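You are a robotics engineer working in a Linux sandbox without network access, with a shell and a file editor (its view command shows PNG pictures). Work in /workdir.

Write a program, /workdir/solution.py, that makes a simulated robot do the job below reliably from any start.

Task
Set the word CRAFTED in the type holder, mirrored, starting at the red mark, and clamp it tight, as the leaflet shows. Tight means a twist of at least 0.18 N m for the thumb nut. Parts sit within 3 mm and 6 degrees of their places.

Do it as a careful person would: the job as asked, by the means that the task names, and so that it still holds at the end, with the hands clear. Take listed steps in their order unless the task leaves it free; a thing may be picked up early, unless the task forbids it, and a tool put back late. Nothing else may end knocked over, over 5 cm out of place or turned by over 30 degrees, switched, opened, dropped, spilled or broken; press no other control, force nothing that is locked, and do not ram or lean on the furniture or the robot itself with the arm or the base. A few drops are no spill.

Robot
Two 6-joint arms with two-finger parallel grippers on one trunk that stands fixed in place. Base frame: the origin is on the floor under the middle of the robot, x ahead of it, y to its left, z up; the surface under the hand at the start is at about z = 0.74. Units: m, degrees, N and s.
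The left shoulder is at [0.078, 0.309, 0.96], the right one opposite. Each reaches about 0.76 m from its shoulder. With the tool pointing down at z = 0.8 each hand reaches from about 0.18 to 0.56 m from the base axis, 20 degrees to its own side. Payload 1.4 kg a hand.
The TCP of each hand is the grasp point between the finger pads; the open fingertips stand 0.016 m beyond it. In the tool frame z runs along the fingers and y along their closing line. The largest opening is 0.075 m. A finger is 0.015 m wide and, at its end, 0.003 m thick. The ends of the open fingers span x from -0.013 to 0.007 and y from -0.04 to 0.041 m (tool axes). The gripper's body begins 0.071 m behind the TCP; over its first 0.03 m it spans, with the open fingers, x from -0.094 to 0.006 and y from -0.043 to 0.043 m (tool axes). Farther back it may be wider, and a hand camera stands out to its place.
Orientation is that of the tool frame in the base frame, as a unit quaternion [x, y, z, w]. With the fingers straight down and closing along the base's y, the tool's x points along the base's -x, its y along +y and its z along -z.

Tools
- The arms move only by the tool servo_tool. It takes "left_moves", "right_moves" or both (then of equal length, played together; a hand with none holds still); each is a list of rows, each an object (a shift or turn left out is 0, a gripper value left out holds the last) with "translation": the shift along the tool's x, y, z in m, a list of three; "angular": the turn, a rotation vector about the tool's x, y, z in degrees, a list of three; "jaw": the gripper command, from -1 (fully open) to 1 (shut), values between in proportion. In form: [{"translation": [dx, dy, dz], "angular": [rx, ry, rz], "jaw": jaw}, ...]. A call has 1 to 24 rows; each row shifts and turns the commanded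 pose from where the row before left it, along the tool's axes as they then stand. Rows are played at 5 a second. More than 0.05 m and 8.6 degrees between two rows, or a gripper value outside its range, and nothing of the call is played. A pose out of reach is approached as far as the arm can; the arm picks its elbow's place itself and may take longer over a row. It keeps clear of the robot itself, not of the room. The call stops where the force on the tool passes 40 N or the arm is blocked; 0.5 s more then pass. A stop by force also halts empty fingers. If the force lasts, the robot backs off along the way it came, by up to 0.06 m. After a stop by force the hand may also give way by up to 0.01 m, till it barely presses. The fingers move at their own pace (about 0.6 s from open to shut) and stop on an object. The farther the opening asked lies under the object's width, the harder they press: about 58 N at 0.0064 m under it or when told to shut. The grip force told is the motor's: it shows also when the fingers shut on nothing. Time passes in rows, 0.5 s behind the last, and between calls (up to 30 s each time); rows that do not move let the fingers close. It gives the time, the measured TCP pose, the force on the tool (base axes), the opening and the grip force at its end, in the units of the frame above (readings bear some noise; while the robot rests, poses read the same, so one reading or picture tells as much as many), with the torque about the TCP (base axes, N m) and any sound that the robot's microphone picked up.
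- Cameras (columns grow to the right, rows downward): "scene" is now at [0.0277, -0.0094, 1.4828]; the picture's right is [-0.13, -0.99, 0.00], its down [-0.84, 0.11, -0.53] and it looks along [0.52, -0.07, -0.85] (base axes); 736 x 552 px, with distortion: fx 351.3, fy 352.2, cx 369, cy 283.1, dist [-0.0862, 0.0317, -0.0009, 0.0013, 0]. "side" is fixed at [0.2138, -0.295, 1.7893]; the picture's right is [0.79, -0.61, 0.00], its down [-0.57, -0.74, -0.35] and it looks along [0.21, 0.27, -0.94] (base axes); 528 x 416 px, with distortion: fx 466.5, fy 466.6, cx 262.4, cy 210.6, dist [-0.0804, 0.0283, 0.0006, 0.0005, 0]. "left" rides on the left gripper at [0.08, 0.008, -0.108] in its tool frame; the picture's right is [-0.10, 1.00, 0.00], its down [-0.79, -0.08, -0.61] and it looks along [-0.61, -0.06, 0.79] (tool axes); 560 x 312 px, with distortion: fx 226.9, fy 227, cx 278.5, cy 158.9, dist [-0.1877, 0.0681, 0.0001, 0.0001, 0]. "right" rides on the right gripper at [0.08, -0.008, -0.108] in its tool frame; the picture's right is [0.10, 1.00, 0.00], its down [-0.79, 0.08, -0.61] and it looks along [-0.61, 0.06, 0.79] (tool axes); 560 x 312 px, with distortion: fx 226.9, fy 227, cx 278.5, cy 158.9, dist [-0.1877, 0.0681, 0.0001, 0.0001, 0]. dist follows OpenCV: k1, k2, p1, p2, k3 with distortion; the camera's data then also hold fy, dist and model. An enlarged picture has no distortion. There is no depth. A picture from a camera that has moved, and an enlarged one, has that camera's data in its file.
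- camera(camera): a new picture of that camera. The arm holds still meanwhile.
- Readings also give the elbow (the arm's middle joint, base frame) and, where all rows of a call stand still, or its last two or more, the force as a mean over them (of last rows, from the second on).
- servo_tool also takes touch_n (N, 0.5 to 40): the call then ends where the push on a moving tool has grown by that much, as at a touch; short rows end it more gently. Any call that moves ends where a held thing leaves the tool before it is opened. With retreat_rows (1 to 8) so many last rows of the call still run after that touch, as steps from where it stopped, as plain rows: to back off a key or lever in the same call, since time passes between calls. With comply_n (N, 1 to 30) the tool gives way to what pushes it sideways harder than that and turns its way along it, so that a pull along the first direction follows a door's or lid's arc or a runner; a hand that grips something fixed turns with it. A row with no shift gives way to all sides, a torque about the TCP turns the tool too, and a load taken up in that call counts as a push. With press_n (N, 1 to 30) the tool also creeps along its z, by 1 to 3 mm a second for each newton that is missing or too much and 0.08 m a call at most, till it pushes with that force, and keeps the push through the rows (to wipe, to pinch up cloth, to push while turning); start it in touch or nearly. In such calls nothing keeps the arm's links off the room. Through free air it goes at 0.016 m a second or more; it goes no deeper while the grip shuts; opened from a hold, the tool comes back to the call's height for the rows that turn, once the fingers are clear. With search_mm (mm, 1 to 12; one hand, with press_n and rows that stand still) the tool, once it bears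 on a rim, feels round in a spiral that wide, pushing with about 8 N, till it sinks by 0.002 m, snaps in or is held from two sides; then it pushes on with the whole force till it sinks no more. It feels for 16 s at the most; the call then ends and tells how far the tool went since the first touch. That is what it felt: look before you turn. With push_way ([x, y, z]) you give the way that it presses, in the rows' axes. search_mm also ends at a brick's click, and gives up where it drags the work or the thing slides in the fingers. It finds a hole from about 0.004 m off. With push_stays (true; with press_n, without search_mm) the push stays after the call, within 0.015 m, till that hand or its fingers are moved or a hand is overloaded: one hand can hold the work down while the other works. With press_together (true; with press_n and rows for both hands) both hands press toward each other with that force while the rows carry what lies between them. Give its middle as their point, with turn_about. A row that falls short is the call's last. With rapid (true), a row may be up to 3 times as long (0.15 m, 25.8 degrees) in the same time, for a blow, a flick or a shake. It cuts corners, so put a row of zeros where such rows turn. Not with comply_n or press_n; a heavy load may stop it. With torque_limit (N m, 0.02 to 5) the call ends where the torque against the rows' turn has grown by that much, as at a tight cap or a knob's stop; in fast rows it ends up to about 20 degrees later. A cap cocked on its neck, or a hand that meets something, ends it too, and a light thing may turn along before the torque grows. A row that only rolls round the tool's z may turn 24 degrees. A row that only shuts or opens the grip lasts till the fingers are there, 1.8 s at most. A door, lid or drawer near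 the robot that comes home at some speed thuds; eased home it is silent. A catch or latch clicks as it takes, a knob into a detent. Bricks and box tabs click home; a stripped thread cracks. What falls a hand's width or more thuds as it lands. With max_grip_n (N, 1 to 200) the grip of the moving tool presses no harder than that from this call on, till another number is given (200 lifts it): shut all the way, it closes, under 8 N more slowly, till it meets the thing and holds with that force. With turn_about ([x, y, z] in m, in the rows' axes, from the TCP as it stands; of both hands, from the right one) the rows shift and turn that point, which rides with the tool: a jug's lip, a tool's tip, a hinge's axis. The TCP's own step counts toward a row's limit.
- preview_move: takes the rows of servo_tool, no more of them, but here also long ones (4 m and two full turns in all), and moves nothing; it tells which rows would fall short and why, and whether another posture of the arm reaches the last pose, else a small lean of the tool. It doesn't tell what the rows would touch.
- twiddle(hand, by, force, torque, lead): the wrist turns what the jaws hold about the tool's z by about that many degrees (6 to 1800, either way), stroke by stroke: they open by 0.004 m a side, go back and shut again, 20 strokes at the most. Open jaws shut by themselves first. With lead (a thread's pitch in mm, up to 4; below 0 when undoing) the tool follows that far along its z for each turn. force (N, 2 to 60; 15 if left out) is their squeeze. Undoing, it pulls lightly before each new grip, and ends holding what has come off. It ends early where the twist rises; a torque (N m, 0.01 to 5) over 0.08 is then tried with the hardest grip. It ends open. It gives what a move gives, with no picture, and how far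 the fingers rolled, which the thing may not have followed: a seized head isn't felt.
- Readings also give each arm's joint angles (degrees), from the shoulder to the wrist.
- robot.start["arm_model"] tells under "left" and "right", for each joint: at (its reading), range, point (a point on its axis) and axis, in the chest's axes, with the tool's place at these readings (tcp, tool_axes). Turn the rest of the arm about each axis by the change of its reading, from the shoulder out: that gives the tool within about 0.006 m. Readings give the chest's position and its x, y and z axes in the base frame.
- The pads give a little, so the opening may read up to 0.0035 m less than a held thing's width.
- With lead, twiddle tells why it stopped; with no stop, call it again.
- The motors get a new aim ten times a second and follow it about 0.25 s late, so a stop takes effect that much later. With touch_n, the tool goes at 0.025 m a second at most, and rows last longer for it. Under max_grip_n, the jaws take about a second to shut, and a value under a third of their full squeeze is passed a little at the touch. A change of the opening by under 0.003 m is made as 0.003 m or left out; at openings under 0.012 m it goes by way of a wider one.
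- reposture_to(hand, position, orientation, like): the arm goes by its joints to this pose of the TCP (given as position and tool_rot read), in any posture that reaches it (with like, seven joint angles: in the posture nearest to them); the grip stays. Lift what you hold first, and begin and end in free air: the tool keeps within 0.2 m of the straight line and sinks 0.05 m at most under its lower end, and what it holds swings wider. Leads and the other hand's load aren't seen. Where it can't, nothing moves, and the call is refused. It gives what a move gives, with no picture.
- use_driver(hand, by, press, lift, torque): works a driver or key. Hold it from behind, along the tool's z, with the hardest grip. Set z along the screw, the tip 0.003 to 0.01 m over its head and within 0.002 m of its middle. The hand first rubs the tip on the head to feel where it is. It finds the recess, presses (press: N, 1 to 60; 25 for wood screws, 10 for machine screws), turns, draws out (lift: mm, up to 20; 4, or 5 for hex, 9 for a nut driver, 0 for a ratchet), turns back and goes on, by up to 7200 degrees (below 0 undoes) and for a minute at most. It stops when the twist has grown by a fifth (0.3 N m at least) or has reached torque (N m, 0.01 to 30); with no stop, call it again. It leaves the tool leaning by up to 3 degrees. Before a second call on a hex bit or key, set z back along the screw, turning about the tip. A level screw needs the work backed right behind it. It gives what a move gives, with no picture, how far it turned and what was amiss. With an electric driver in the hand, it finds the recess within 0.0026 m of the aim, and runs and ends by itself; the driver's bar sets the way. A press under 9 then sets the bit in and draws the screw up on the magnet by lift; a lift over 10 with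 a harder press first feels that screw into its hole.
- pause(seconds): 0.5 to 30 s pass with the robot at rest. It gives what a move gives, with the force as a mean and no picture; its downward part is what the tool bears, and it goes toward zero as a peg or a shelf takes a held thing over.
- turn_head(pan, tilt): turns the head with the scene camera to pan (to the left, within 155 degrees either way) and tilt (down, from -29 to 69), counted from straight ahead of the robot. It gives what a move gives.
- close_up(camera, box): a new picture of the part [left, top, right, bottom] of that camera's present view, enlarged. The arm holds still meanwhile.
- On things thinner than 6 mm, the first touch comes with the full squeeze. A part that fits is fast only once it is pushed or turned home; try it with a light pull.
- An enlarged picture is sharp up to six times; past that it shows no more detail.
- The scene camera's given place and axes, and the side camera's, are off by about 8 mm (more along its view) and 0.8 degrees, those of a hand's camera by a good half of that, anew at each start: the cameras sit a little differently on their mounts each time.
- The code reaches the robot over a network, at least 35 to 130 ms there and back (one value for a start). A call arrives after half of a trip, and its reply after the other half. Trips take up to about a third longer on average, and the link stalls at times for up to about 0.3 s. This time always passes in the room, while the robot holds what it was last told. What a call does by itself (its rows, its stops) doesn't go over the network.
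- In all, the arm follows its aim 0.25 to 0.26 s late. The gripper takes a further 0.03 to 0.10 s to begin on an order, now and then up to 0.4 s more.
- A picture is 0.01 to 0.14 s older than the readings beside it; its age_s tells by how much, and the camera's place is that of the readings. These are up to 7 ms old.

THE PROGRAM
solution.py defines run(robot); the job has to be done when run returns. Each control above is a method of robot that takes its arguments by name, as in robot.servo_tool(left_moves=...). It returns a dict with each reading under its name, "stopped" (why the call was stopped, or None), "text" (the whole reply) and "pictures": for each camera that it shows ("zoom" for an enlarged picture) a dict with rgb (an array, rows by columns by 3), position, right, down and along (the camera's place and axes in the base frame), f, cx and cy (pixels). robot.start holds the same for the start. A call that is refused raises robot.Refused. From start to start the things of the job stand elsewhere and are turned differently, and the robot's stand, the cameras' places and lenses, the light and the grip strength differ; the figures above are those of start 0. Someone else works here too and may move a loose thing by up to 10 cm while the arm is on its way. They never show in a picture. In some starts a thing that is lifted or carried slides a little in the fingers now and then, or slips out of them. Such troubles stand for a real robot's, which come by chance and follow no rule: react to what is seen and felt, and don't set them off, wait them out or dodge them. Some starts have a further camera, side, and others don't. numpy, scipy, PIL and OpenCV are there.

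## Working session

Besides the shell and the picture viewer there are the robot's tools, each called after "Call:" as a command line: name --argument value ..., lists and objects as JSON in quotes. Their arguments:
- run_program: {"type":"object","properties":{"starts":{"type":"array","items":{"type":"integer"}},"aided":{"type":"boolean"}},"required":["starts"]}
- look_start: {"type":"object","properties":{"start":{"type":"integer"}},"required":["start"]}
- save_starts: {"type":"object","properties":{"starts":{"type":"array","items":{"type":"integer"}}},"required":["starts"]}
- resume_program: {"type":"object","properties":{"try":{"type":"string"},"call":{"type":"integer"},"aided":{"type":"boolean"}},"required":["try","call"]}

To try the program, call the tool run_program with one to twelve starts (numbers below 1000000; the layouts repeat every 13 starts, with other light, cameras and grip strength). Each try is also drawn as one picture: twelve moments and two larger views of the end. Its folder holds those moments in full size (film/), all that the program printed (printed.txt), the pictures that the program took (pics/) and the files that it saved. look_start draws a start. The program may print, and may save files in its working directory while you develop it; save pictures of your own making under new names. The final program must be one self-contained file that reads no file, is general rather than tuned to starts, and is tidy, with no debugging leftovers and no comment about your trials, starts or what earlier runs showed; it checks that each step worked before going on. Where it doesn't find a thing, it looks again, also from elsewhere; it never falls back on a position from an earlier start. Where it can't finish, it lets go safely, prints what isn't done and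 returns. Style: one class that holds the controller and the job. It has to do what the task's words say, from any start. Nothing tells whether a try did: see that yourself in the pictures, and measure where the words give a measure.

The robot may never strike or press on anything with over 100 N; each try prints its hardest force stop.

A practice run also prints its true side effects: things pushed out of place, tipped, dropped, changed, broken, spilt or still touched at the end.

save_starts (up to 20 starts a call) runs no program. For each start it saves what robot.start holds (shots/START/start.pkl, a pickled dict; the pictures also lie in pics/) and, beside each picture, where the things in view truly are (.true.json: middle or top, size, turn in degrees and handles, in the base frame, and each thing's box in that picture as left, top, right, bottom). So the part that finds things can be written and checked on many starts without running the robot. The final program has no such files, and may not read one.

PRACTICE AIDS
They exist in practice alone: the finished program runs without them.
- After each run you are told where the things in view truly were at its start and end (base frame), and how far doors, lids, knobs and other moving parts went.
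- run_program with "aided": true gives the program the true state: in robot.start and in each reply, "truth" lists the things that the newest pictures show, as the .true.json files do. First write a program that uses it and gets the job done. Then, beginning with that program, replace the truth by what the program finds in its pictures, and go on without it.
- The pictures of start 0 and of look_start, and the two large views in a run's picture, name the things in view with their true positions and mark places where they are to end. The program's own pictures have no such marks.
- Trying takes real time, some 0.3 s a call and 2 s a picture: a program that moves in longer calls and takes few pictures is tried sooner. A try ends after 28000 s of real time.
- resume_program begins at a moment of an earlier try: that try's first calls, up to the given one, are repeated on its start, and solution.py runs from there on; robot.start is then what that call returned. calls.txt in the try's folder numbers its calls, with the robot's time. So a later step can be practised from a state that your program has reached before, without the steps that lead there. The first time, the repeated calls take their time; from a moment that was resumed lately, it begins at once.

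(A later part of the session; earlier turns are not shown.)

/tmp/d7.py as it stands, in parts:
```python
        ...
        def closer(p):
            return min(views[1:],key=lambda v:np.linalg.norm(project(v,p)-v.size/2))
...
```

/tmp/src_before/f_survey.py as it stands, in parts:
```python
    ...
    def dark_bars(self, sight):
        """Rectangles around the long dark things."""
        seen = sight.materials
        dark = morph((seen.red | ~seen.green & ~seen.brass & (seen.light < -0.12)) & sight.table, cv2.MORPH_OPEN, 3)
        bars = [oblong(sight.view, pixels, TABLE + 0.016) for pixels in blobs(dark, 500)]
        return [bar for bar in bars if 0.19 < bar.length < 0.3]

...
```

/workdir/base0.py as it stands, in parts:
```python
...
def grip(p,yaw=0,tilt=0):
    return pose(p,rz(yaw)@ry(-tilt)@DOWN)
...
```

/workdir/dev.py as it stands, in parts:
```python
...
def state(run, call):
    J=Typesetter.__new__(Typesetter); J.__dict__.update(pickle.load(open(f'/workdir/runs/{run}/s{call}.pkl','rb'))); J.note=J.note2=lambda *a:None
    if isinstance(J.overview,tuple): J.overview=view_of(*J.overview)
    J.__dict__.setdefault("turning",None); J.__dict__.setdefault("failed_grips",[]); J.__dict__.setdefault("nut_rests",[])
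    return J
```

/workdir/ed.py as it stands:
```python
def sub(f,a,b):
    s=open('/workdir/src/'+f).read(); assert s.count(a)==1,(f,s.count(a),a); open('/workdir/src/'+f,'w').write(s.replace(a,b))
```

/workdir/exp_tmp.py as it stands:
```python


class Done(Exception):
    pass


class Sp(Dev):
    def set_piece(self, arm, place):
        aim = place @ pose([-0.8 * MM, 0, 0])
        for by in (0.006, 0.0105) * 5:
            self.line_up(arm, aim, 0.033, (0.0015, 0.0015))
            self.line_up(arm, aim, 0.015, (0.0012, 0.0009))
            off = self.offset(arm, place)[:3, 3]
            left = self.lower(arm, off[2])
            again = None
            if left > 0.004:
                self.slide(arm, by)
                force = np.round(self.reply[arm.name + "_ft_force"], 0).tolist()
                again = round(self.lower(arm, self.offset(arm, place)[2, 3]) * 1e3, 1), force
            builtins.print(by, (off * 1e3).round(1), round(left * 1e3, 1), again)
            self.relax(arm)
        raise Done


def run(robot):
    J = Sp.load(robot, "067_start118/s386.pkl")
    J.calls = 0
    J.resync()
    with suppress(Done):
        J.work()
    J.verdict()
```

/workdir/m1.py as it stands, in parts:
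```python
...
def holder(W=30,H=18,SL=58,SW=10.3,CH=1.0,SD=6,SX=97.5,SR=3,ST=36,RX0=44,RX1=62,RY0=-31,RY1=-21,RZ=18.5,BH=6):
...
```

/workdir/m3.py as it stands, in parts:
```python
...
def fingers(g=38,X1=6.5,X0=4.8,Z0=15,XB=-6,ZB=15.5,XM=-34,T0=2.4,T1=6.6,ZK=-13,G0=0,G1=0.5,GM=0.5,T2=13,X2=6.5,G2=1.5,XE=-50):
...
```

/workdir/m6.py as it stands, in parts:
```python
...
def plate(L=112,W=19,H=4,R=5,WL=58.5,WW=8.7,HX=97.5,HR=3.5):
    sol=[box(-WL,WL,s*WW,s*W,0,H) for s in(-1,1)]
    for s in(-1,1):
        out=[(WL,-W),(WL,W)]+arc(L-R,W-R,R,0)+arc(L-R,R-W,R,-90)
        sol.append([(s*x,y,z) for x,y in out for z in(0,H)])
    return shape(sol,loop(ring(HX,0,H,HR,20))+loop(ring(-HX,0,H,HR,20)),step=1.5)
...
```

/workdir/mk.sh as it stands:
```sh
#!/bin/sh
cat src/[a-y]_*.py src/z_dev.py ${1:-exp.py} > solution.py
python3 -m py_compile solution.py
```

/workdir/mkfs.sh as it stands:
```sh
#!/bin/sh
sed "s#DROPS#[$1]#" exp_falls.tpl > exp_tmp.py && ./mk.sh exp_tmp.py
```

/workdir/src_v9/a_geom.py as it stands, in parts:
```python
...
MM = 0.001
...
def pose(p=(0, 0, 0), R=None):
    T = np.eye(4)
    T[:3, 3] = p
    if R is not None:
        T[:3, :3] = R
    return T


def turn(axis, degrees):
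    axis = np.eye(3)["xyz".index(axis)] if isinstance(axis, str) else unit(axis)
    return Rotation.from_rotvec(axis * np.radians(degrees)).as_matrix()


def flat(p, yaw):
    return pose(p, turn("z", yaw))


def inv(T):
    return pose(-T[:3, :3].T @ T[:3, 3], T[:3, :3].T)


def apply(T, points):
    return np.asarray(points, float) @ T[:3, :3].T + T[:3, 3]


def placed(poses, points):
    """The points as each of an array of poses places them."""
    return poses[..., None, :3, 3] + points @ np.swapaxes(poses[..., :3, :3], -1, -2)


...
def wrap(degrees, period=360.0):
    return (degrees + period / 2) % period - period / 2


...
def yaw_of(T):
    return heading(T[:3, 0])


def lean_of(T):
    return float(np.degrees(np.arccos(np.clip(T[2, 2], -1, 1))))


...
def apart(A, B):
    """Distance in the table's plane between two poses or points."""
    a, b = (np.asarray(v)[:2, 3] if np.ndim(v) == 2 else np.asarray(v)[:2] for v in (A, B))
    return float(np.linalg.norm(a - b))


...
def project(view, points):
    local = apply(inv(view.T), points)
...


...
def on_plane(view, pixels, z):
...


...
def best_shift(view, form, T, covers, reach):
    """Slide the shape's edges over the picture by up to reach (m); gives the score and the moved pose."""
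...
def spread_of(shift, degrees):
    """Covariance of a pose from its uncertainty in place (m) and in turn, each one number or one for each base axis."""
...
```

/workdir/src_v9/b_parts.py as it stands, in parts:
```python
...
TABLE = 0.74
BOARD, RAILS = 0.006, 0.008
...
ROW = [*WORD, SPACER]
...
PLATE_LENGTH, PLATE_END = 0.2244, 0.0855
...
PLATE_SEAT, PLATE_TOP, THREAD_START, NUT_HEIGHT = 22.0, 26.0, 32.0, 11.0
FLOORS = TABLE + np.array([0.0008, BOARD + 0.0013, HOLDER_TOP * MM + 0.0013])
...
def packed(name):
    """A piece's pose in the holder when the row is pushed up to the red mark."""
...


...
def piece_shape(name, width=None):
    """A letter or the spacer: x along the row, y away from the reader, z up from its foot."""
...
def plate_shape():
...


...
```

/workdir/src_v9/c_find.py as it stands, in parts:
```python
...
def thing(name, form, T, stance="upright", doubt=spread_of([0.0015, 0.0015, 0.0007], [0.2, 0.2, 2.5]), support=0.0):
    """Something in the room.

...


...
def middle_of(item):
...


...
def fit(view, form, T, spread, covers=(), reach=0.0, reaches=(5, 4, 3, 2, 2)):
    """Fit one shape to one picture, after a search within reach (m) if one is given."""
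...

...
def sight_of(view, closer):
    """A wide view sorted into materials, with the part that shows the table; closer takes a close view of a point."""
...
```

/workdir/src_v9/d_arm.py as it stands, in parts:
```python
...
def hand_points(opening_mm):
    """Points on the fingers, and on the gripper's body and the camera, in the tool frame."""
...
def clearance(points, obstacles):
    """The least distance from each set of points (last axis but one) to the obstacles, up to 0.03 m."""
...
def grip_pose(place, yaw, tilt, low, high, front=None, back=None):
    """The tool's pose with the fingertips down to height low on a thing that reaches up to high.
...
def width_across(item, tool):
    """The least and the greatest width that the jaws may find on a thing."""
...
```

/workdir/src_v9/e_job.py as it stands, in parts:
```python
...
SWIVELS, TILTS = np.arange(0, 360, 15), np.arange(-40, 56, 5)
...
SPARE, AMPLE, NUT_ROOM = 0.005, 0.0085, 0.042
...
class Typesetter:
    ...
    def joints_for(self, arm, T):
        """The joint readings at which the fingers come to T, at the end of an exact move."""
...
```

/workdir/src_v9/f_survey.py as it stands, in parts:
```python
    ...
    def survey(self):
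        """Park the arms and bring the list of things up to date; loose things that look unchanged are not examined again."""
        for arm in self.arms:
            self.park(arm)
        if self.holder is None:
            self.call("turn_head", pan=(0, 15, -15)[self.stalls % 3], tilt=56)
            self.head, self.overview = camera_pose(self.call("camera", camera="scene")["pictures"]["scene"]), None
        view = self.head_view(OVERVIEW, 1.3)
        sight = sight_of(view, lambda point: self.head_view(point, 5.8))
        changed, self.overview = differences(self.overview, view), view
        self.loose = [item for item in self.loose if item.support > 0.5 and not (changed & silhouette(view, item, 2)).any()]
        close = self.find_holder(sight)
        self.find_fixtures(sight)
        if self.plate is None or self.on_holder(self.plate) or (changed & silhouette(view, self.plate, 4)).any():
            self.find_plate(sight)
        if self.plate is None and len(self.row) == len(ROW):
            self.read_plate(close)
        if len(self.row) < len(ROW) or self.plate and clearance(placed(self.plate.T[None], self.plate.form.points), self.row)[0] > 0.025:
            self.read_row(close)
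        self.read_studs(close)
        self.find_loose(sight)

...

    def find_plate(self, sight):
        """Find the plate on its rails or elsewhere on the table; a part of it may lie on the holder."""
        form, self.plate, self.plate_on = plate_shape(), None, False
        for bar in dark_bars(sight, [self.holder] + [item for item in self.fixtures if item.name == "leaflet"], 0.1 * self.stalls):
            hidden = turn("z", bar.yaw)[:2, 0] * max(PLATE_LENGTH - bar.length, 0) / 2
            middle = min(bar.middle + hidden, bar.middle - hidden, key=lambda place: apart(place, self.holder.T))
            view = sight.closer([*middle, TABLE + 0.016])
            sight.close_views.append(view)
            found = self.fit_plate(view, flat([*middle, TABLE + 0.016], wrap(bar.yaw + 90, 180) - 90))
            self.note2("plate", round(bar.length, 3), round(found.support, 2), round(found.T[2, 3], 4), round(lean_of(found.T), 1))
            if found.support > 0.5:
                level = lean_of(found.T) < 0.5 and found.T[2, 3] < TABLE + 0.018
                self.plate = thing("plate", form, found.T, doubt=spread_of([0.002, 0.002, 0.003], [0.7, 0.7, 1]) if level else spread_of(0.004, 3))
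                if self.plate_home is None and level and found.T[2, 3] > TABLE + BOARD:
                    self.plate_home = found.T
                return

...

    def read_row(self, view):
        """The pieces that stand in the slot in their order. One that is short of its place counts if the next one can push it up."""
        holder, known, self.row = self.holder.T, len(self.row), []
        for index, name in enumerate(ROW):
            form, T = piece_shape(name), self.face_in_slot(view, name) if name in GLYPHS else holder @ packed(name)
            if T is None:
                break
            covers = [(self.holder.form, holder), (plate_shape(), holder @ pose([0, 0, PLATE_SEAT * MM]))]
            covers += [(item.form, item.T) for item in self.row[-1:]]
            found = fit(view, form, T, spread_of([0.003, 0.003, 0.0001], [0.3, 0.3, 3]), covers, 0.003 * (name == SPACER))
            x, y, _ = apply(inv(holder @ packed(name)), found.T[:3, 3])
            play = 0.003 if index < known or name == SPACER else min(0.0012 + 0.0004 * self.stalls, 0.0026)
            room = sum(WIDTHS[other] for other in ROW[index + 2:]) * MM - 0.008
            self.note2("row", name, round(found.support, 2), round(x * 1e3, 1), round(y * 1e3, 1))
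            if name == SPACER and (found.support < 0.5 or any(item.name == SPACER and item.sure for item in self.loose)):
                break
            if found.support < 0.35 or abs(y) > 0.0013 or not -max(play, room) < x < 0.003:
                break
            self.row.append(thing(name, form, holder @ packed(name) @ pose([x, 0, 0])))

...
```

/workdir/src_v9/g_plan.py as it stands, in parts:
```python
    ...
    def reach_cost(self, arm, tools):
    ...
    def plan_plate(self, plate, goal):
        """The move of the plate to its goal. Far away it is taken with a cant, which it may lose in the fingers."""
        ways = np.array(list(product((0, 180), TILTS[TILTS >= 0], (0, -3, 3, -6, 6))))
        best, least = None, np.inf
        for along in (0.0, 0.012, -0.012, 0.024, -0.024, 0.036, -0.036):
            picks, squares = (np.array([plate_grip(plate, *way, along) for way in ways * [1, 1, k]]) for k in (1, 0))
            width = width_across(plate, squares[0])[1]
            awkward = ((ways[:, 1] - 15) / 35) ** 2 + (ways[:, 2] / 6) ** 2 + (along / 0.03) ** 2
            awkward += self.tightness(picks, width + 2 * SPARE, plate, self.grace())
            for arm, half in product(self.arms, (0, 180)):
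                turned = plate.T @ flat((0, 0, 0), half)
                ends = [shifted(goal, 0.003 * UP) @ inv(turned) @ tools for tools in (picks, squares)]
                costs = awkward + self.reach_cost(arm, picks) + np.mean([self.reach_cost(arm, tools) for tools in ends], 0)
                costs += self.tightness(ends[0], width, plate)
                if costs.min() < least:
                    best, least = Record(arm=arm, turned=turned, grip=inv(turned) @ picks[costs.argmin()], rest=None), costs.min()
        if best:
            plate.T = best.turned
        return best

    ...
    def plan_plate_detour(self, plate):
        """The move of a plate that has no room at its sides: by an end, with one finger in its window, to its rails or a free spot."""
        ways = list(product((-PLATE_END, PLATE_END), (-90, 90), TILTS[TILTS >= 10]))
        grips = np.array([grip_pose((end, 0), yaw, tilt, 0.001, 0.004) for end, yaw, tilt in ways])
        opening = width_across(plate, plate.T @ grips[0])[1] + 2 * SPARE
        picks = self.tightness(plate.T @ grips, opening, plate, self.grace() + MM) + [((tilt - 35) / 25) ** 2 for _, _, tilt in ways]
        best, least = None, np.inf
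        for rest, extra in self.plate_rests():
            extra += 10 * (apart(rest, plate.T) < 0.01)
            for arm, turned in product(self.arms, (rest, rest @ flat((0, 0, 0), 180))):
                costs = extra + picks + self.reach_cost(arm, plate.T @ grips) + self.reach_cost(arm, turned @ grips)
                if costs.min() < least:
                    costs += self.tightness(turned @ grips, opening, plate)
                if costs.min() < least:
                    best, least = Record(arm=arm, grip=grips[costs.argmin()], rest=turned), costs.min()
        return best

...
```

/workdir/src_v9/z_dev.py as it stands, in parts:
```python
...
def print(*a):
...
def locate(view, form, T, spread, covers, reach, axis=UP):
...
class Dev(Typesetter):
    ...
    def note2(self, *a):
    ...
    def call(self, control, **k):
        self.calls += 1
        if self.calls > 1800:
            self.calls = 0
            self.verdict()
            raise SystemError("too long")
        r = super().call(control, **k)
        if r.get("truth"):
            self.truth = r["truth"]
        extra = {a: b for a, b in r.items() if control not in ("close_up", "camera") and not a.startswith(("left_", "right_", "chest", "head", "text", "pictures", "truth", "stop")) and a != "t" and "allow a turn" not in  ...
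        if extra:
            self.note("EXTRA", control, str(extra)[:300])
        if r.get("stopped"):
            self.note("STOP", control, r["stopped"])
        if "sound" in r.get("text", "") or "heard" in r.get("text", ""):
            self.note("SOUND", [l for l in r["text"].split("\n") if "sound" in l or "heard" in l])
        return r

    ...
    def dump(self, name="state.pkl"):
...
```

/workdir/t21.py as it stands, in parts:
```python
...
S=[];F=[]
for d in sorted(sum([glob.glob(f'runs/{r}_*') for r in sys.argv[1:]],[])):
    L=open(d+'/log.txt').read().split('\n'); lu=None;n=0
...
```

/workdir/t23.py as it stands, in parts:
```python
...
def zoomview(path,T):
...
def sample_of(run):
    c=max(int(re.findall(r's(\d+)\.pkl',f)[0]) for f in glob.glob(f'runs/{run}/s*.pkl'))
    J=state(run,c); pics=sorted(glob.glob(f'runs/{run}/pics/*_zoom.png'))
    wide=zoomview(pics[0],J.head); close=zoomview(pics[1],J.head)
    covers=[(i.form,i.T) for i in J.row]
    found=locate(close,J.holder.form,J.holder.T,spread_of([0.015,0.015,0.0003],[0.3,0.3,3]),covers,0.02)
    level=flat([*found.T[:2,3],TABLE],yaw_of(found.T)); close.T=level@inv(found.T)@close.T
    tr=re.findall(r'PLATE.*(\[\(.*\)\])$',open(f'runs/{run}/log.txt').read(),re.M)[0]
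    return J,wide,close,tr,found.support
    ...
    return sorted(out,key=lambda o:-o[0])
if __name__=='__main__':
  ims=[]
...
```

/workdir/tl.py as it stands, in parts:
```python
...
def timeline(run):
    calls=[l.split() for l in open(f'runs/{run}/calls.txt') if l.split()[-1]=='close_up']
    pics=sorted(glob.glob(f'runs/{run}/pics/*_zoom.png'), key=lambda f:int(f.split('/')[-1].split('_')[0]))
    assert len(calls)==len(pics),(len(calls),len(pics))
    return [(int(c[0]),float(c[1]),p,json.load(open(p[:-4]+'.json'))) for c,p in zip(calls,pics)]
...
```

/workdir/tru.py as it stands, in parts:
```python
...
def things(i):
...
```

```bash
cd /workdir; python3 - <<'E'
import re
s=open('src/f_survey.py').read()
a=s.index('    def find_plate(self, sight):'); b=s.index('    def read_row(self, view):')
s=s[:a]+'''    def plate_hints(self, sight):
        """Close views of the long dark things, each with the pose that the plate would have there; a part of it may lie on the holder."""
        for bar in dark_bars(sight, [self.holder] + [item for item in self.fixtures if item.name == "leaflet"], 0.1 * self.stalls):
            hidden = turn("z", bar.yaw)[:2, 0] * max(PLATE_LENGTH - bar.length, 0) / 2
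            middle = min(bar.middle + hidden, bar.middle - hidden, key=lambda place: apart(place, self.holder.T))
            sight.close_views.append(sight.closer([*middle, TABLE + 0.016]))
            yield sight.close_views[-1], flat([*middle, TABLE + 0.016], wrap(bar.yaw + 90, 180) - 90)

    def rested(self, view, T):
        """The lowest pose on the same line of sight as T at which the plate cuts through nothing."""
        poses = np.array([pose(on_plane(view, project(view, T[:3, 3]), TABLE + z), T[:3, :3]) for z in np.arange(50) * MM])
        points = placed(poses, plate_shape().points[::3])
        return poses[np.argmax((clearance(points, [self.holder, *self.row, *self.boards]) > -0.0015) & (points[..., 2].min(1) > TABLE - 0.001))]

    def find_plate(self, sight):
        """Find the plate lying level on its rails or on the table."""
        form, self.plate, self.plate_on = plate_shape(), None, False
        for view, T in self.plate_hints(sight):
            on_board = clearance(np.array([[[*T[:2, 3], TABLE]]]), self.boards)[0] < 0.005
            start = pose(on_plane(view, project(view, T[:3, 3]), TABLE + (BOARD + RAILS) * on_board), T[:3, :3])
            found = locate(view, form, start, spread_of([0.01, 0.01, 0.0001], [0.1, 0.1, 3]), (), 0.015)
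            self.note2("plate", round(found.support, 2), round(found.T[2, 3], 4), round(self.rested(view, found.T)[2, 3], 4))
            if found.support > 0.5 and self.rested(view, found.T)[2, 3] < found.T[2, 3] + 0.002:
                self.plate = thing("plate", form, found.T, doubt=spread_of([0.002, 0.002, 0.003], [0.7, 0.7, 1]), support=found.support)
                if self.plate_home is None and on_board:
                    self.plate_home = found.T
                return

    def fit_fallen(self, view, T):
        """Fit the plate as it may have fallen near pose T: turned, canted about its length, and with an end raised."""
        form, covers = plate_shape(), [(item.form, item.T) for item in [self.holder, *self.row]]
        turned = [T @ pose(R=turn("z", yaw) @ turn("x", cant)) for yaw, cant in product(range(-12, 13, 2), (-25, 0, 35))]
        guesses = sorted((best_shift(view, form, start, (), 0.05) for start in turned), key=lambda guess: -guess[0])
        fits = []
        for (_, guess), pitch, cant in product(guesses[:4], (0, -12, 12), (-20, 0, 20, 35)):
            R = turn(view.T[:3, 1], pitch) @ guess[:3, :3] @ turn("x", cant)
            fits.append(Record(T=pose(apply(guess, [0, 0, 0]), R), support=0))
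        for keep in (len(fits), 12, 4):
            fits = sorted(fits, key=lambda found: -found.support)[:keep]
            fits = [fit(view, form, self.rested(view, found.T), spread_of([0.01, 0.01, 0.002], 8), covers, 0.005, (8, 6, 4, 3, 2, 2)) for found in fits]
        return max(fits, key=lambda found: found.support)

    def read_plate(self, sight, close):
        """Find the plate seated on the holder, or else fallen on it or on other things."""
        form, seat, covers = plate_shape(), self.holder.T @ pose([0, 0, PLATE_SEAT * MM]), [(item.form, item.T) for item in self.row]
        if self.plate is None and fit(close, form, seat, spread_of(0.0003, 0.2), covers, reaches=(3, 2, 2)).support > 0.48:
            self.plate, self.plate_on = thing("plate", form, seat), True
            return
        hints = [(close, seat @ pose([0, -0.01, 0])), *self.plate_hints(sight)]
        found = max((self.fit_fallen(*hint) for hint in hints), key=lambda result: result.support)
        self.note2("plate", "fallen", round(found.support, 2), found.T[:3, 3].round(3).tolist(), round(lean_of(found.T)))
        if found.support > (self.plate.support + 0.08 if self.plate else 0.62 - 0.01 * self.stalls):
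            self.plate = thing("plate", form, found.T, doubt=spread_of(0.004, 4))

'''+s[b:]
s=s.replace('''            self.find_plate(sight)
        if self.plate is None and len(self.row) == len(ROW):
            self.read_plate(close)
''','''            self.find_plate(sight)
        if len(self.row) == len(ROW) and (self.plate is None or self.plate.support < 0.66):
            self.read_plate(sight, close)
''')
open('src/f_survey.py','w').write(s)
E
cat > t26.py <<'E'
from t23 import *
def cases():
    for r in '052 053 054 055 056 057 058 060 065'.split():
        run=glob.glob(f'runs/{r}_*')[0][5:]
        log=open(f'runs/{run}/log.txt').read()
        calls=[int(l.split()[0])-494 for l in open(f'runs/{run}/calls.txt') if l.split()[-1]=='close_up' and int(l.split()[0])>494]
        pics=sorted(glob.glob(f'runs/{run}/pics/*_zoom.png'), key=lambda f:int(f.split('/')[-1].split('_')[0]))[-len(calls):]
        seen=set()
        for c,tr in re.findall(r'^\[(\d+) t\d+\] PLATE.*(\[\(.*\)\])$',log,re.M):
            if tr in seen: continue
            seen.add(tr); c=int(c); k=calls.index(c); j=k
            while j>0 and calls[j-1]==calls[j]-1: j-=1
            yield run,c,tr,pics[j:k+1]
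def load(run,c,pics):
    J=state(run,c); J.note2=lambda *a:print('      ',*a)
    if len(J.row)<8: J.row=[thing(n,piece_shape(n),J.holder.T@packed(n)) for n in ROW]
    views=[zoomview(p,J.head) for p in pics]
    wide,close=views[:2]
    found=locate(close,J.holder.form,J.holder.T,spread_of([0.015,0.015,0.0003],[0.3,0.3,3]),[(i.form,i.T) for i in J.row],0.02)
    close.T=flat([*found.T[:2,3],TABLE],yaw_of(found.T))@inv(found.T)@close.T
    sight=sight_of(wide,lambda p:min(views[1:],key=lambda v:np.linalg.norm(project(v,p)-v.size/2)))
    J.stalls=0
    return J,sight,close
if __name__=='__main__':
    for n,(run,c,tr,pics) in enumerate(cases()):
        if n%2!=int(sys.argv[1]): continue
        J,sight,close=load(run,c,pics); t=time.time(); print(run,c,tr,len(pics))
        J.find_plate(sight)
        if J.plate is None or J.plate.support<0.66: J.read_plate(sight,close)
        print('   ->',J.plate_on,J.plate and (middle_of(J.plate).round(3),round(yaw_of(J.plate.T)),round(lean_of(J.plate.T))),round(time.time()-t),'s',flush=True)
E
export OMP_NUM_THREADS=1 OPENBLAS_NUM_THREADS=1; python3 t26.py 0 > a.txt 2>&1 & sleep 2; python3 t26.py 1 > b.txt 2>&1; wait; cat a.txt b.txt
```

```text
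052_start47 12 [([0.499, -0.003, 0.757], -94.0, 60)] 3
       plate fallen 0.79 [0.5, 0.001, 0.757] 59
   -> False (array([0.498, 0.001, 0.758]), -94, 59) 14 s
054_start47 10 [([0.529, 0.023, 0.776], -92.0, 40)] 3
       plate fallen 0.81 [0.531, 0.028, 0.773] 34
   -> False (array([0.53 , 0.028, 0.775]), -90, 34) 13 s
056_start47 11 [([0.528, 0.024, 0.777], -98.0, 35)] 3
       plate fallen 0.87 [0.556, 0.033, 0.74] 38
   -> False (array([0.555, 0.032, 0.742]), -89, 38) 13 s
058_start47 11 [([0.5, 0.005, 0.757], -94.0, 60)] 3
       plate fallen 0.76 [0.501, 0.009, 0.756] 53
   -> False (array([0.5  , 0.009, 0.757]), -93, 53) 14 s
060_start47 117 [([0.483, 0.005, 0.742], -94.0, 0)] 3
       plate 0.88 0.74 0.74
   -> False (array([0.483, 0.009, 0.742]), -93, 0) 0 s
060_start47 172 [([0.536, 0.023, 0.764], -94.0, 0)] 3
   -> True (array([0.537, 0.027, 0.764]), -93, 0) 0 s
065_start47 39 [([0.538, -0.136, 0.767], -96.0, 15)] 4
       plate 0.32 0.754 0.76
       plate fallen 0.9 [0.54, -0.132, 0.764] 15
   -> False (array([ 0.54 , -0.132,  0.766]), -96, 15) 28 s
065_start47 319 [([0.533, -0.146, 0.76], -92.0, 6)] 3
       plate 0.61 0.754 0.76
       plate fallen 0.87 [0.536, -0.142, 0.757] 5
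   -> False (array([ 0.536, -0.142,  0.759]), -91, 5) 28 s
053_start47 10 [([0.481, 0.005, 0.742], -94.0, 0)] 4
       plate 0.86 0.74 0.74
   -> False (array([0.481, 0.009, 0.742]), -94, 0) 0 s
055_start47 11 [([0.523, 0.03, 0.777], -95.0, 35)] 4
       plate fallen 0.82 [0.526, 0.034, 0.772] 32
   -> False (array([0.525, 0.034, 0.774]), -93, 32) 14 s
057_start47 12 [([0.587, -0.038, 0.745], -93.0, 2)] 4
       plate 0.36 0.74 0.76
       plate fallen 0.87 [0.587, -0.033, 0.743] 2
   -> False (array([ 0.587, -0.033,  0.745]), -92, 2) 29 s
060_start47 10 [([0.492, 0.004, 0.755], -96.0, 45)] 4
       plate 0.27 0.74 0.761
       plate fallen 0.82 [0.494, 0.007, 0.753] 48
   -> False (array([0.492, 0.007, 0.755]), -95, 48) 29 s
060_start47 138 [([0.572, -0.256, 0.756], -86.0, 0)] 3
       plate 0.86 0.754 0.745
   -> False (array([ 0.575, -0.253,  0.756]), -85, 0) 0 s
065_start47 11 [([0.552, -0.174, 0.757], -91.0, 5)] 3
       plate 0.61 0.754 0.76
       plate fallen 0.88 [0.554, -0.171, 0.755] 4
   -> False (array([ 0.554, -0.171,  0.757]), -90, 4) 28 s
065_start47 245 [([0.528, -0.141, 0.766], -90.0, 14)] 5
       plate 0.32 0.754 0.76
       plate fallen 0.9 [0.53, -0.137, 0.763] 13
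   -> False (array([ 0.531, -0.138,  0.765]), -90, 13) 27 s
065_start47 756 [([0.52, -0.117, 0.759], -114.0, 35)] 5
       plate 0.33 0.74 0.76
       plate 0.17 0.74 0.76
       plate fallen 0.65 [0.522, -0.113, 0.756] 40
   -> False (array([ 0.524, -0.114,  0.758]), -113, 40) 43 s
```

```bash
cd /workdir; python3 - <<'E'
from ed import sub
sub('f_survey.py', "for z in np.arange(50) * MM])", "for z in np.arange(100) * MM])")
sub('f_survey.py', """        fits = []
        for (_, guess), pitch, cant in product(guesses[:4], (0, -12, 12), (-20, 0, 20, 35)):
            R = turn(view.T[:3, 1], pitch) @ guess[:3, :3] @ turn("x", cant)
            fits.append(Record(T=pose(apply(guess, [0, 0, 0]), R), support=0))
        for keep in (len(fits), 12, 4):
            fits = sorted(fits, key=lambda found: -found.support)[:keep]
            fits = [fit(view, form, self.rested(view, found.T), spread_of([0.01, 0.01, 0.002], 8), covers, 0.005, (8, 6, 4, 3, 2, 2)) for found in fits]
        return max(fits, key=lambda found: found.support)
""", """        starts = [pose(guess[:3, 3], turn(view.T[:3, 1], pitch) @ guess[:3, :3] @ turn("x", cant))
                  for (_, guess), pitch, cant in product(guesses[:4], (0, -12, 12), (-20, 0, 20, 35))]
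        for keep in (12, 4, 1):
            fits = [fit(view, form, self.rested(view, start), spread_of([0.01, 0.01, 0.002], 8), covers, 0.005, (8, 6, 4, 3, 2, 2)) for start in starts]
            fits.sort(key=lambda found: -found.support)
            starts = [found.T for found in fits[:keep]]
        return fits[0]
""")
E
cat > t27.py <<'E'
from t26 import *
import os
if __name__=='__main__':
    for n,(run,c,tr,pics) in enumerate(cases()):
        if n%2!=int(sys.argv[1]): continue
        J,sight,close=load(run,c,pics); J.note2=lambda *a:None
        f=f'/tmp/pl_{run}_{c}.pkl'
        if os.path.exists(f): J.plate,J.plate_on=pickle.load(open(f,'rb'))
        else:
            J.find_plate(sight)
            if J.plate is None or J.plate.support<0.66: J.read_plate(sight,close)
            pickle.dump((J.plate,J.plate_on),open(f,'wb'))
        if J.plate_on: continue
        J.loose=[i for i in J.loose if i.name!='unknown']
        print(run,c,tr,'->',middle_of(J.plate).round(3),round(yaw_of(J.plate.T)),round(lean_of(J.plate.T)))
        goal=J.holder.T@pose([-0.4*MM,0,(PLATE_SEAT+6)*MM]); T0=J.plate.T
        for name,fn in (('direct',lambda:J.plan_plate(J.plate,goal)),('detour',lambda:J.plan_plate_detour(J.plate))):
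            J.plate.T=T0; J.plate.floor=FLOORS[0]; m=fn()
            if m:
                tool=J.plate.T@m.grip
                print('     ',name,m.arm.name,'grip',(m.grip[:3,3]*1e3).round(),'tilt in plate',round(np.degrees(np.arcsin(-m.grip[2,0]))),J.joints_for(m.arm,tool).round(), None if m.rest is None else m.rest[:3,3].round(2),flush=True)
E
export OMP_NUM_THREADS=1 OPENBLAS_NUM_THREADS=1; rm -f /tmp/pl_*; python3 t27.py 0 > a.txt 2>&1 & sleep 2; python3 t27.py 1 > b.txt 2>&1; wait; cat a.txt b.txt
```

```text
052_start47 12 [([0.499, -0.003, 0.757], -94.0, 60)] -> [0.498 0.001 0.758] -94 59
054_start47 10 [([0.529, 0.023, 0.776], -92.0, 40)] -> [0.53  0.028 0.775] -90 34
      detour right grip [-86.  -4.  17.] tilt in plate 25 [ 49.  66.  62.   7. -40.  30.] [ 0.58 -0.25  0.75]
056_start47 11 [([0.528, 0.024, 0.777], -98.0, 35)] -> [0.53  0.028 0.774] -96 35
058_start47 11 [([0.5, 0.005, 0.757], -94.0, 60)] -> [0.5   0.009 0.757] -93 53
060_start47 117 [([0.483, 0.005, 0.742], -94.0, 0)] -> [0.483 0.009 0.742] -93 0
      detour right grip [86. -6. 16.] tilt in plate 35 [ 32.  44. 101.   7. -19.  28.] [ 0.58 -0.25  0.75]
065_start47 39 [([0.538, -0.136, 0.767], -96.0, 15)] -> [ 0.54  -0.132  0.766] -96 15
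      direct right grip [ 3. -3. 13.] tilt in plate 22 [ 14.  59.  64.  48.  29. -70.] None
      detour right grip [-86.  -6.  16.] tilt in plate 35 [26. 61. 56. 42. -5. 30.] [ 0.58 -0.25  0.75]
065_start47 319 [([0.533, -0.146, 0.76], -92.0, 6)] -> [ 0.536 -0.142  0.759] -91 5
      direct right grip [ 4. -0. 13.] tilt in plate 30 [ 11.  59.  66.  49.  35. -77.] None
      detour right grip [-86.  -5.  16.] tilt in plate 30 [27. 53. 75. 26. -9. 25.] [ 0.58 -0.25  0.75]
053_start47 10 [([0.481, 0.005, 0.742], -94.0, 0)] -> [0.481 0.009 0.742] -94 0
      detour right grip [86. -6. 16.] tilt in plate 35 [ 32.  44. 101.   7. -19.  28.] [ 0.58 -0.25  0.75]
055_start47 11 [([0.523, 0.03, 0.777], -95.0, 35)] -> [0.525 0.034 0.774] -93 32
      detour right grip [-86.  -4.  17.] tilt in plate 25 [ 49.  68.  56.  14. -40.  34.] [ 0.58 -0.25  0.75]
057_start47 12 [([0.587, -0.038, 0.745], -93.0, 2)] -> [ 0.587 -0.033  0.745] -92 2
      detour right grip [86. -6. 16.] tilt in plate 35 [ 22.  58.  73.  20. -15.  17.] [ 0.58 -0.25  0.75]
060_start47 10 [([0.492, 0.004, 0.755], -96.0, 45)] -> [0.492 0.007 0.755] -95 48
060_start47 138 [([0.572, -0.256, 0.756], -86.0, 0)] -> [ 0.575 -0.253  0.756] -85 0
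      direct right grip [ 5. -1. 12.] tilt in plate 35 [  -2.   74.   38.   72.   36. -101.] None
      detour right grip [-86.  -6.  16.] tilt in plate 35 [15. 49. 89. 10. -6.  6.] [0.44 0.   0.74]
065_start47 11 [([0.552, -0.174, 0.757], -91.0, 5)] -> [ 0.554 -0.171  0.757] -90 4
      direct right grip [ 6. -0. 12.] tilt in plate 41 [  4.  65.  58.  54.  45. -86.] None
      detour right grip [-86.  -6.  16.] tilt in plate 35 [ 24.  51.  83.  15. -10.  20.] [ 0.58 -0.25  0.75]
065_start47 245 [([0.528, -0.141, 0.766], -90.0, 14)] -> [ 0.531 -0.138  0.765] -90 13
      direct right grip [ 3. -2. 13.] tilt in plate 18 [ 15.  60.  61.  55.  25. -76.] None
      detour right grip [-86.  -6.  16.] tilt in plate 35 [26. 55. 68. 35. -4. 24.] [ 0.58 -0.25  0.75]
065_start47 756 [([0.52, -0.117, 0.759], -114.0, 35)] -> [ 0.524 -0.114  0.758] -113 40
      detour right grip [86. -6. 16.] tilt in plate 35 [ 9. 68. 49. 71.  4. 30.] [ 0.58 -0.25  0.75]
```

```bash
cd /workdir; python3 - <<'E'
from ed import sub
sub('g_plan.py', "TILTS[TILTS >= 10]))", "TILTS[TILTS >= -15]))")
sub('g_plan.py', '''        """The move of the plate to its goal. Far away it is taken with a cant, which it may lose in the fingers."""
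''', '''        """The move of the plate to its goal, unless it lies on edge. Far away it is taken with a cant, which it may lose in the fingers."""
        if abs(plate.T[2, 1]) > 0.15:
            return None
''')
E
export OMP_NUM_THREADS=1 OPENBLAS_NUM_THREADS=1; python3 t27.py 0 > a.txt 2>&1 & sleep 2; python3 t27.py 1 > b.txt 2>&1; wait; cat a.txt b.txt | grep -A1 "^05[24568]\|^060_start47 10"
```

```text
052_start47 12 [([0.499, -0.003, 0.757], -94.0, 60)] -> [0.498 0.001 0.758] -94 59
      detour right grip [86.  1. 17.] tilt in plate -5 [ 35.  41. 117. -22. -30.  23.] [0.44 0.   0.74]
054_start47 10 [([0.529, 0.023, 0.776], -92.0, 40)] -> [0.53  0.028 0.775] -90 34
      detour right grip [-86.  -4.  17.] tilt in plate 25 [ 49.  66.  62.   7. -40.  30.] [ 0.58 -0.25  0.75]
056_start47 11 [([0.528, 0.024, 0.777], -98.0, 35)] -> [0.53  0.028 0.774] -96 35
058_start47 11 [([0.5, 0.005, 0.757], -94.0, 60)] -> [0.5   0.009 0.757] -93 53
      detour left grip [-86.   0.  18.] tilt in plate 0 [-33.  40. 121. -32.  24. -19.] [0.44 0.   0.74]
--
055_start47 11 [([0.523, 0.03, 0.777], -95.0, 35)] -> [0.525 0.034 0.774] -93 32
      detour right grip [-86.  -4.  17.] tilt in plate 25 [ 49.  68.  56.  14. -40.  34.] [ 0.58 -0.25  0.75]
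--
060_start47 10 [([0.492, 0.004, 0.755], -96.0, 45)] -> [0.492 0.007 0.755] -95 48
      detour left grip [-86.  -1.  17.] tilt in plate 5 [-33.  40. 122. -31.  23. -18.] [0.44 0.   0.74]
```

```bash
cd /workdir; cat > t28.py <<'E'
from t26 import *
for run,c,tr,pics in cases():
    if not run.startswith('056'): continue
    J,sight,close=load(run,c,pics); J.plate,J.plate_on=pickle.load(open(f'/tmp/pl_{run}_{c}.pkl','rb'))
    print([(i.name,middle_of(i).round(3)) for i in J.loose])
    ways = list(product((-PLATE_END, PLATE_END), (-90, 90), TILTS[TILTS >= -15]))
    grips = np.array([grip_pose((end, 0), yaw, tilt, 0.001, 0.004) for end, yaw, tilt in ways])
    opening = width_across(J.plate, J.plate.T @ grips[0])[1] + 2 * SPARE; print(opening)
    f,b=(placed(J.plate.T@grips,p) for p in hand_points(round(opening/MM)))
    for w,g,ff,bb in zip(ways,grips,f,b):
        if w[1]==90: print(w,[round(clearance(ff[None],o)[0]*1e3,1) for o in ([J.holder],J.row)],round((bb[:,2].min()-TABLE)*1e3),[J.reach_cost(a,(J.plate.T@g)[None])[0].round(1) for a in J.arms])
    for st in (4,5,6):
        J.stalls=st; m=J.plan_plate_detour(J.plate); print(st,m and (m.arm.name,m.grip[:3,3]))
E
python3 t28.py 2>&1 | sed 's/np.float64//g; s/np.int64//g'
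```

```text
[('G', array([0.537, 0.27 , 0.761])), ('P', array([0.484, 0.269, 0.761])), ('nut', array([ 0.366, -0.123,  0.745])), ('nut', array([ 0.506, -0.255,  0.751]))]
0.06329999999999995
(-0.0855, 90, (-15)) [(11.5), (-1.7)] 112 [(0.0), (inf)]
(-0.0855, 90, (-10)) [(11.8), (-1.1)] 102 [(0.0), (inf)]
(-0.0855, 90, (-5)) [(12.1), (-0.4)] 91 [(0.0), (inf)]
(-0.0855, 90, (0)) [(12.2), (-0.0)] 79 [(0.0), (inf)]
(-0.0855, 90, (5)) [(12.0), (-0.4)] 67 [(0.0), (inf)]
(-0.0855, 90, (10)) [(12.1), (-1.3)] 55 [(0.0), (inf)]
(-0.0855, 90, (15)) [(12.0), (-1.5)] 42 [(0.0), (1.6)]
(-0.0855, 90, (20)) [(12.1), (-1.4)] 29 [(0.0), (0.1)]
(-0.0855, 90, (25)) [(12.4), (-1.1)] 15 [(0.0), (0.0)]
(-0.0855, 90, (30)) [(12.7), (-0.8)] 0 [(0.0), (0.0)]
(-0.0855, 90, (35)) [(13.0), (-0.5)] -14 [(0.0), (0.0)]
(-0.0855, 90, (40)) [(13.2), (-0.3)] -28 [(0.0), (0.0)]
(-0.0855, 90, (45)) [(13.2), (-0.0)] -41 [(inf), (0.0)]
(-0.0855, 90, (50)) [(12.8), (0.1)] -54 [(inf), (0.0)]
(-0.0855, 90, (55)) [(12.8), (0.4)] -66 [(inf), (0.0)]
(0.0855, 90, (-15)) [(6.3), (-1.1)] 107 [(inf), (0.0)]
(0.0855, 90, (-10)) [(6.6), (-1.1)] 96 [(inf), (0.0)]
(0.0855, 90, (-5)) [(6.9), (-1.1)] 85 [(0.1), (0.0)]
(0.0855, 90, (0)) [(7.1), (-0.6)] 74 [(0.0), (0.0)]
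(0.0855, 90, (5)) [(6.8), (-0.2)] 62 [(0.0), (0.0)]
(0.0855, 90, (10)) [(6.9), (-0.1)] 50 [(0.0), (0.0)]
(0.0855, 90, (15)) [(6.8), (-0.5)] 37 [(0.0), (0.0)]
(0.0855, 90, (20)) [(7.0), (-0.9)] 24 [(0.0), (0.0)]
(0.0855, 90, (25)) [(7.3), (-1.0)] 10 [(0.0), (0.0)]
(0.0855, 90, (30)) [(7.5), (-1.0)] -5 [(0.0), (0.0)]
(0.0855, 90, (35)) [(7.8), (-1.2)] -19 [(0.0), (0.0)]
(0.0855, 90, (40)) [(8.1), (-1.0)] -33 [(0.0), (0.0)]
(0.0855, 90, (45)) [(8.0), (-0.6)] -46 [(0.0), (0.0)]
(0.0855, 90, (50)) [(7.7), (-0.2)] -59 [(0.0), (0.6)]
(0.0855, 90, (55)) [(7.6), (-0.2)] -71 [(inf), (inf)]
4 ('right', array([ 0.0855, -0.004 ,  0.0166]))
5 ('right', array([ 0.0855, -0.004 ,  0.0166]))
6 ('right', array([ 0.0855, -0.004 ,  0.0166]))
```

```bash
cd /workdir; grep -h "dx, dy, dz, cant, yaw = " runs/05[2-8]*/solution.py runs/060*/solution.py
```

```text
    dx, dy, dz, cant, yaw = 0, 12, 30, -8, 0
    dx, dy, dz, cant, yaw = [(0,0,30,-6,0),(2,-8,25,3,1),(0,-14,30,8,0),(-5,4,40,0,-3),(60,5,20,0,4),(3,-3,10,-5,0)][len([d for d in __import__('os').listdir('/workdir/runs') if d[:3] > '052' and __import__('os').path.exists('/workdir/runs/'+d+'/log.txt')]) % 6]
    dx, dy, dz, cant, yaw = [(0,0,30,-6,0),(2,-8,25,3,1),(0,-14,30,8,0),(-5,4,40,0,-3),(60,5,20,0,4),(3,-3,10,-5,0)][len([d for d in __import__('os').listdir('/workdir/runs') if d[:3] > '052' and __import__('os').path.exists('/workdir/runs/'+d+'/log.txt')]) % 6]
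    dx, dy, dz, cant, yaw = [(0,0,30,-6,0),(2,-8,25,3,1),(0,-14,30,8,0),(-5,4,40,0,-3),(60,5,20,0,4),(3,-3,10,-5,0)][len([d for d in __import__('os').listdir('/workdir/runs') if d[:3] > '052' and __import__('os').path.exists('/workdir/runs/'+d+'/log.txt')]) % 6]
    dx, dy, dz, cant, yaw = [(0,0,30,-6,0),(2,-8,25,3,1),(0,-14,30,8,0),(-5,4,40,0,-3),(60,5,20,0,4),(3,-3,10,-5,0)][len([d for d in __import__('os').listdir('/workdir/runs') if d[:3] > '052' and __import__('os').path.exists('/workdir/runs/'+d+'/log.txt')]) % 6]
    dx, dy, dz, cant, yaw = [(0,0,30,-6,0),(2,-8,25,3,1),(0,-14,30,8,0),(-5,4,40,0,-3),(60,5,20,0,4),(3,-3,10,-5,0)][len([d for d in __import__('os').listdir('/workdir/runs') if d[:3] > '052' and __import__('os').path.exists('/workdir/runs/'+d+'/log.txt')]) % 6]
    dx, dy, dz, cant, yaw = [(0,0,30,-6,0),(2,-8,25,3,1),(0,-14,30,8,0),(-5,4,40,0,-3),(60,5,20,0,4),(3,-3,10,-5,0)][len([d for d in __import__('os').listdir('/workdir/runs') if d[:3] > '052' and __import__('os').path.exists('/workdir/runs/'+d+'/log.txt')]) % 6]
    dx, dy, dz, cant, yaw = 0,0,30,-6,0
```

```bash
cd /workdir; ./mkfs.sh "(0,12,30,-8,0),(2,-8,25,3,1),(0,-14,30,8,0),(-5,4,40,0,-3),(120,12,24,0,3),(60,5,20,0,4),(0,0,30,-6,0)" && echo ok
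```

```text
ok
```

Call:
resume_program --try "051_start47" --call 494 --aided true

```text
start 47: the program ran to its end; ended at 1960 s after 364 calls; force stops 0; side effects: none; picture: runs/070_start47/film.png
truly, at the start (base frame, m): type holder middle [0.536, 0.023, 0.758], turned -94.0 degrees; brass letter c middle [0.521, 0.315, 0.761], turned -39.0 degrees; brass letter r middle [0.654, 0.286, 0.748], turned -173.0 degrees; brass letter a middle [0.422, 0.146, 0.755], turned 36.0 degrees; brass letter f middle [0.6, 0.166, 0.761], turned -113.0 degrees; brass letter t middle [0.54, 0.203, 0.761], turned 89.0 degrees; brass letter e middle [0.403, 0.275, 0.755], turned -11.0 degrees; brass letter d middle [0.603, 0.241, 0.761], turned -1.0 degrees; blank spacer middle [0.45, -0.101, 0.752], turned -166.0 degrees; clamp plate middle [0.574, -0.256, 0.756], turned -85.0 degrees; thumb nut middle [0.504, -0.258, 0.751], turned 95.0 degrees; thumb nut middle [0.365, -0.126, 0.745], turned -15.0 degrees; clamp plate board middle [0.539, -0.26, 0.747], turned -85.0 degrees; yellow duster middle [0.541, 0.534, 0.75], its own corners [[0.682, 0.457, 0.741], [0.616, 0.642, 0.741], [0.437, 0.636, 0.743], [0.431, 0.46, 0.741]], 58% lying open; brass letter p middle [0.487, 0.265, 0.761], turned 89.0 degrees; brass letter g middle [0.54, 0.265, 0.761], turned -94.0 degrees
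truly, at the end (base frame, m): type holder middle [0.536, 0.023, 0.758], turned -94.0 degrees; brass letter c middle [0.533, -0.028, 0.765], turned -94.0 degrees; brass letter r middle [0.534, -0.013, 0.765], turned -94.0 degrees; brass letter a middle [0.535, 0.004, 0.765], turned -94.0 degrees; brass letter f middle [0.536, 0.018, 0.765], turned -94.0 degrees; brass letter t middle [0.537, 0.031, 0.765], turned -94.0 degrees; brass letter e middle [0.538, 0.045, 0.765], turned -94.0 degrees; brass letter d middle [0.539, 0.06, 0.765], turned -94.0 degrees; blank spacer middle [0.54, 0.074, 0.762], turned 86.0 degrees; clamp plate middle [0.536, 0.023, 0.764], turned -94.0 degrees; thumb nut middle [0.499, -0.259, 0.751], turned 96.0 degrees; thumb nut middle [0.365, -0.126, 0.745], turned -15.0 degrees; brass letter p middle [0.487, 0.265, 0.761], turned 89.0 degrees; yellow duster middle [0.541, 0.534, 0.75], its own corners [[0.682, 0.457, 0.741], [0.616, 0.642, 0.741], [0.437, 0.636, 0.743], [0.431, 0.46, 0.741]], 58% lying open; brass letter g middle [0.54, 0.265, 0.761], turned -94.0 degrees; letter board middle [0.54, 0.265, 0.743], turned -90.0 degrees
held again after 2 calls; 7 drops left
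held again after 104 calls; 6 drops left
held again after 53 calls; 5 drops left
held again after 24 calls; 4 drops left
held again after 23 calls; 3 drops left
held again after 27 calls; 2 drops left
held again after 55 calls; 1 drops left
held again after 53 calls; 0 drops left
cpu 165; setbacks 4: something stops the hand above the plate x3; the right arm stopped in row 9 (right hand): the held thing left the tool; the commanded pose is now the measured one x1 []
```

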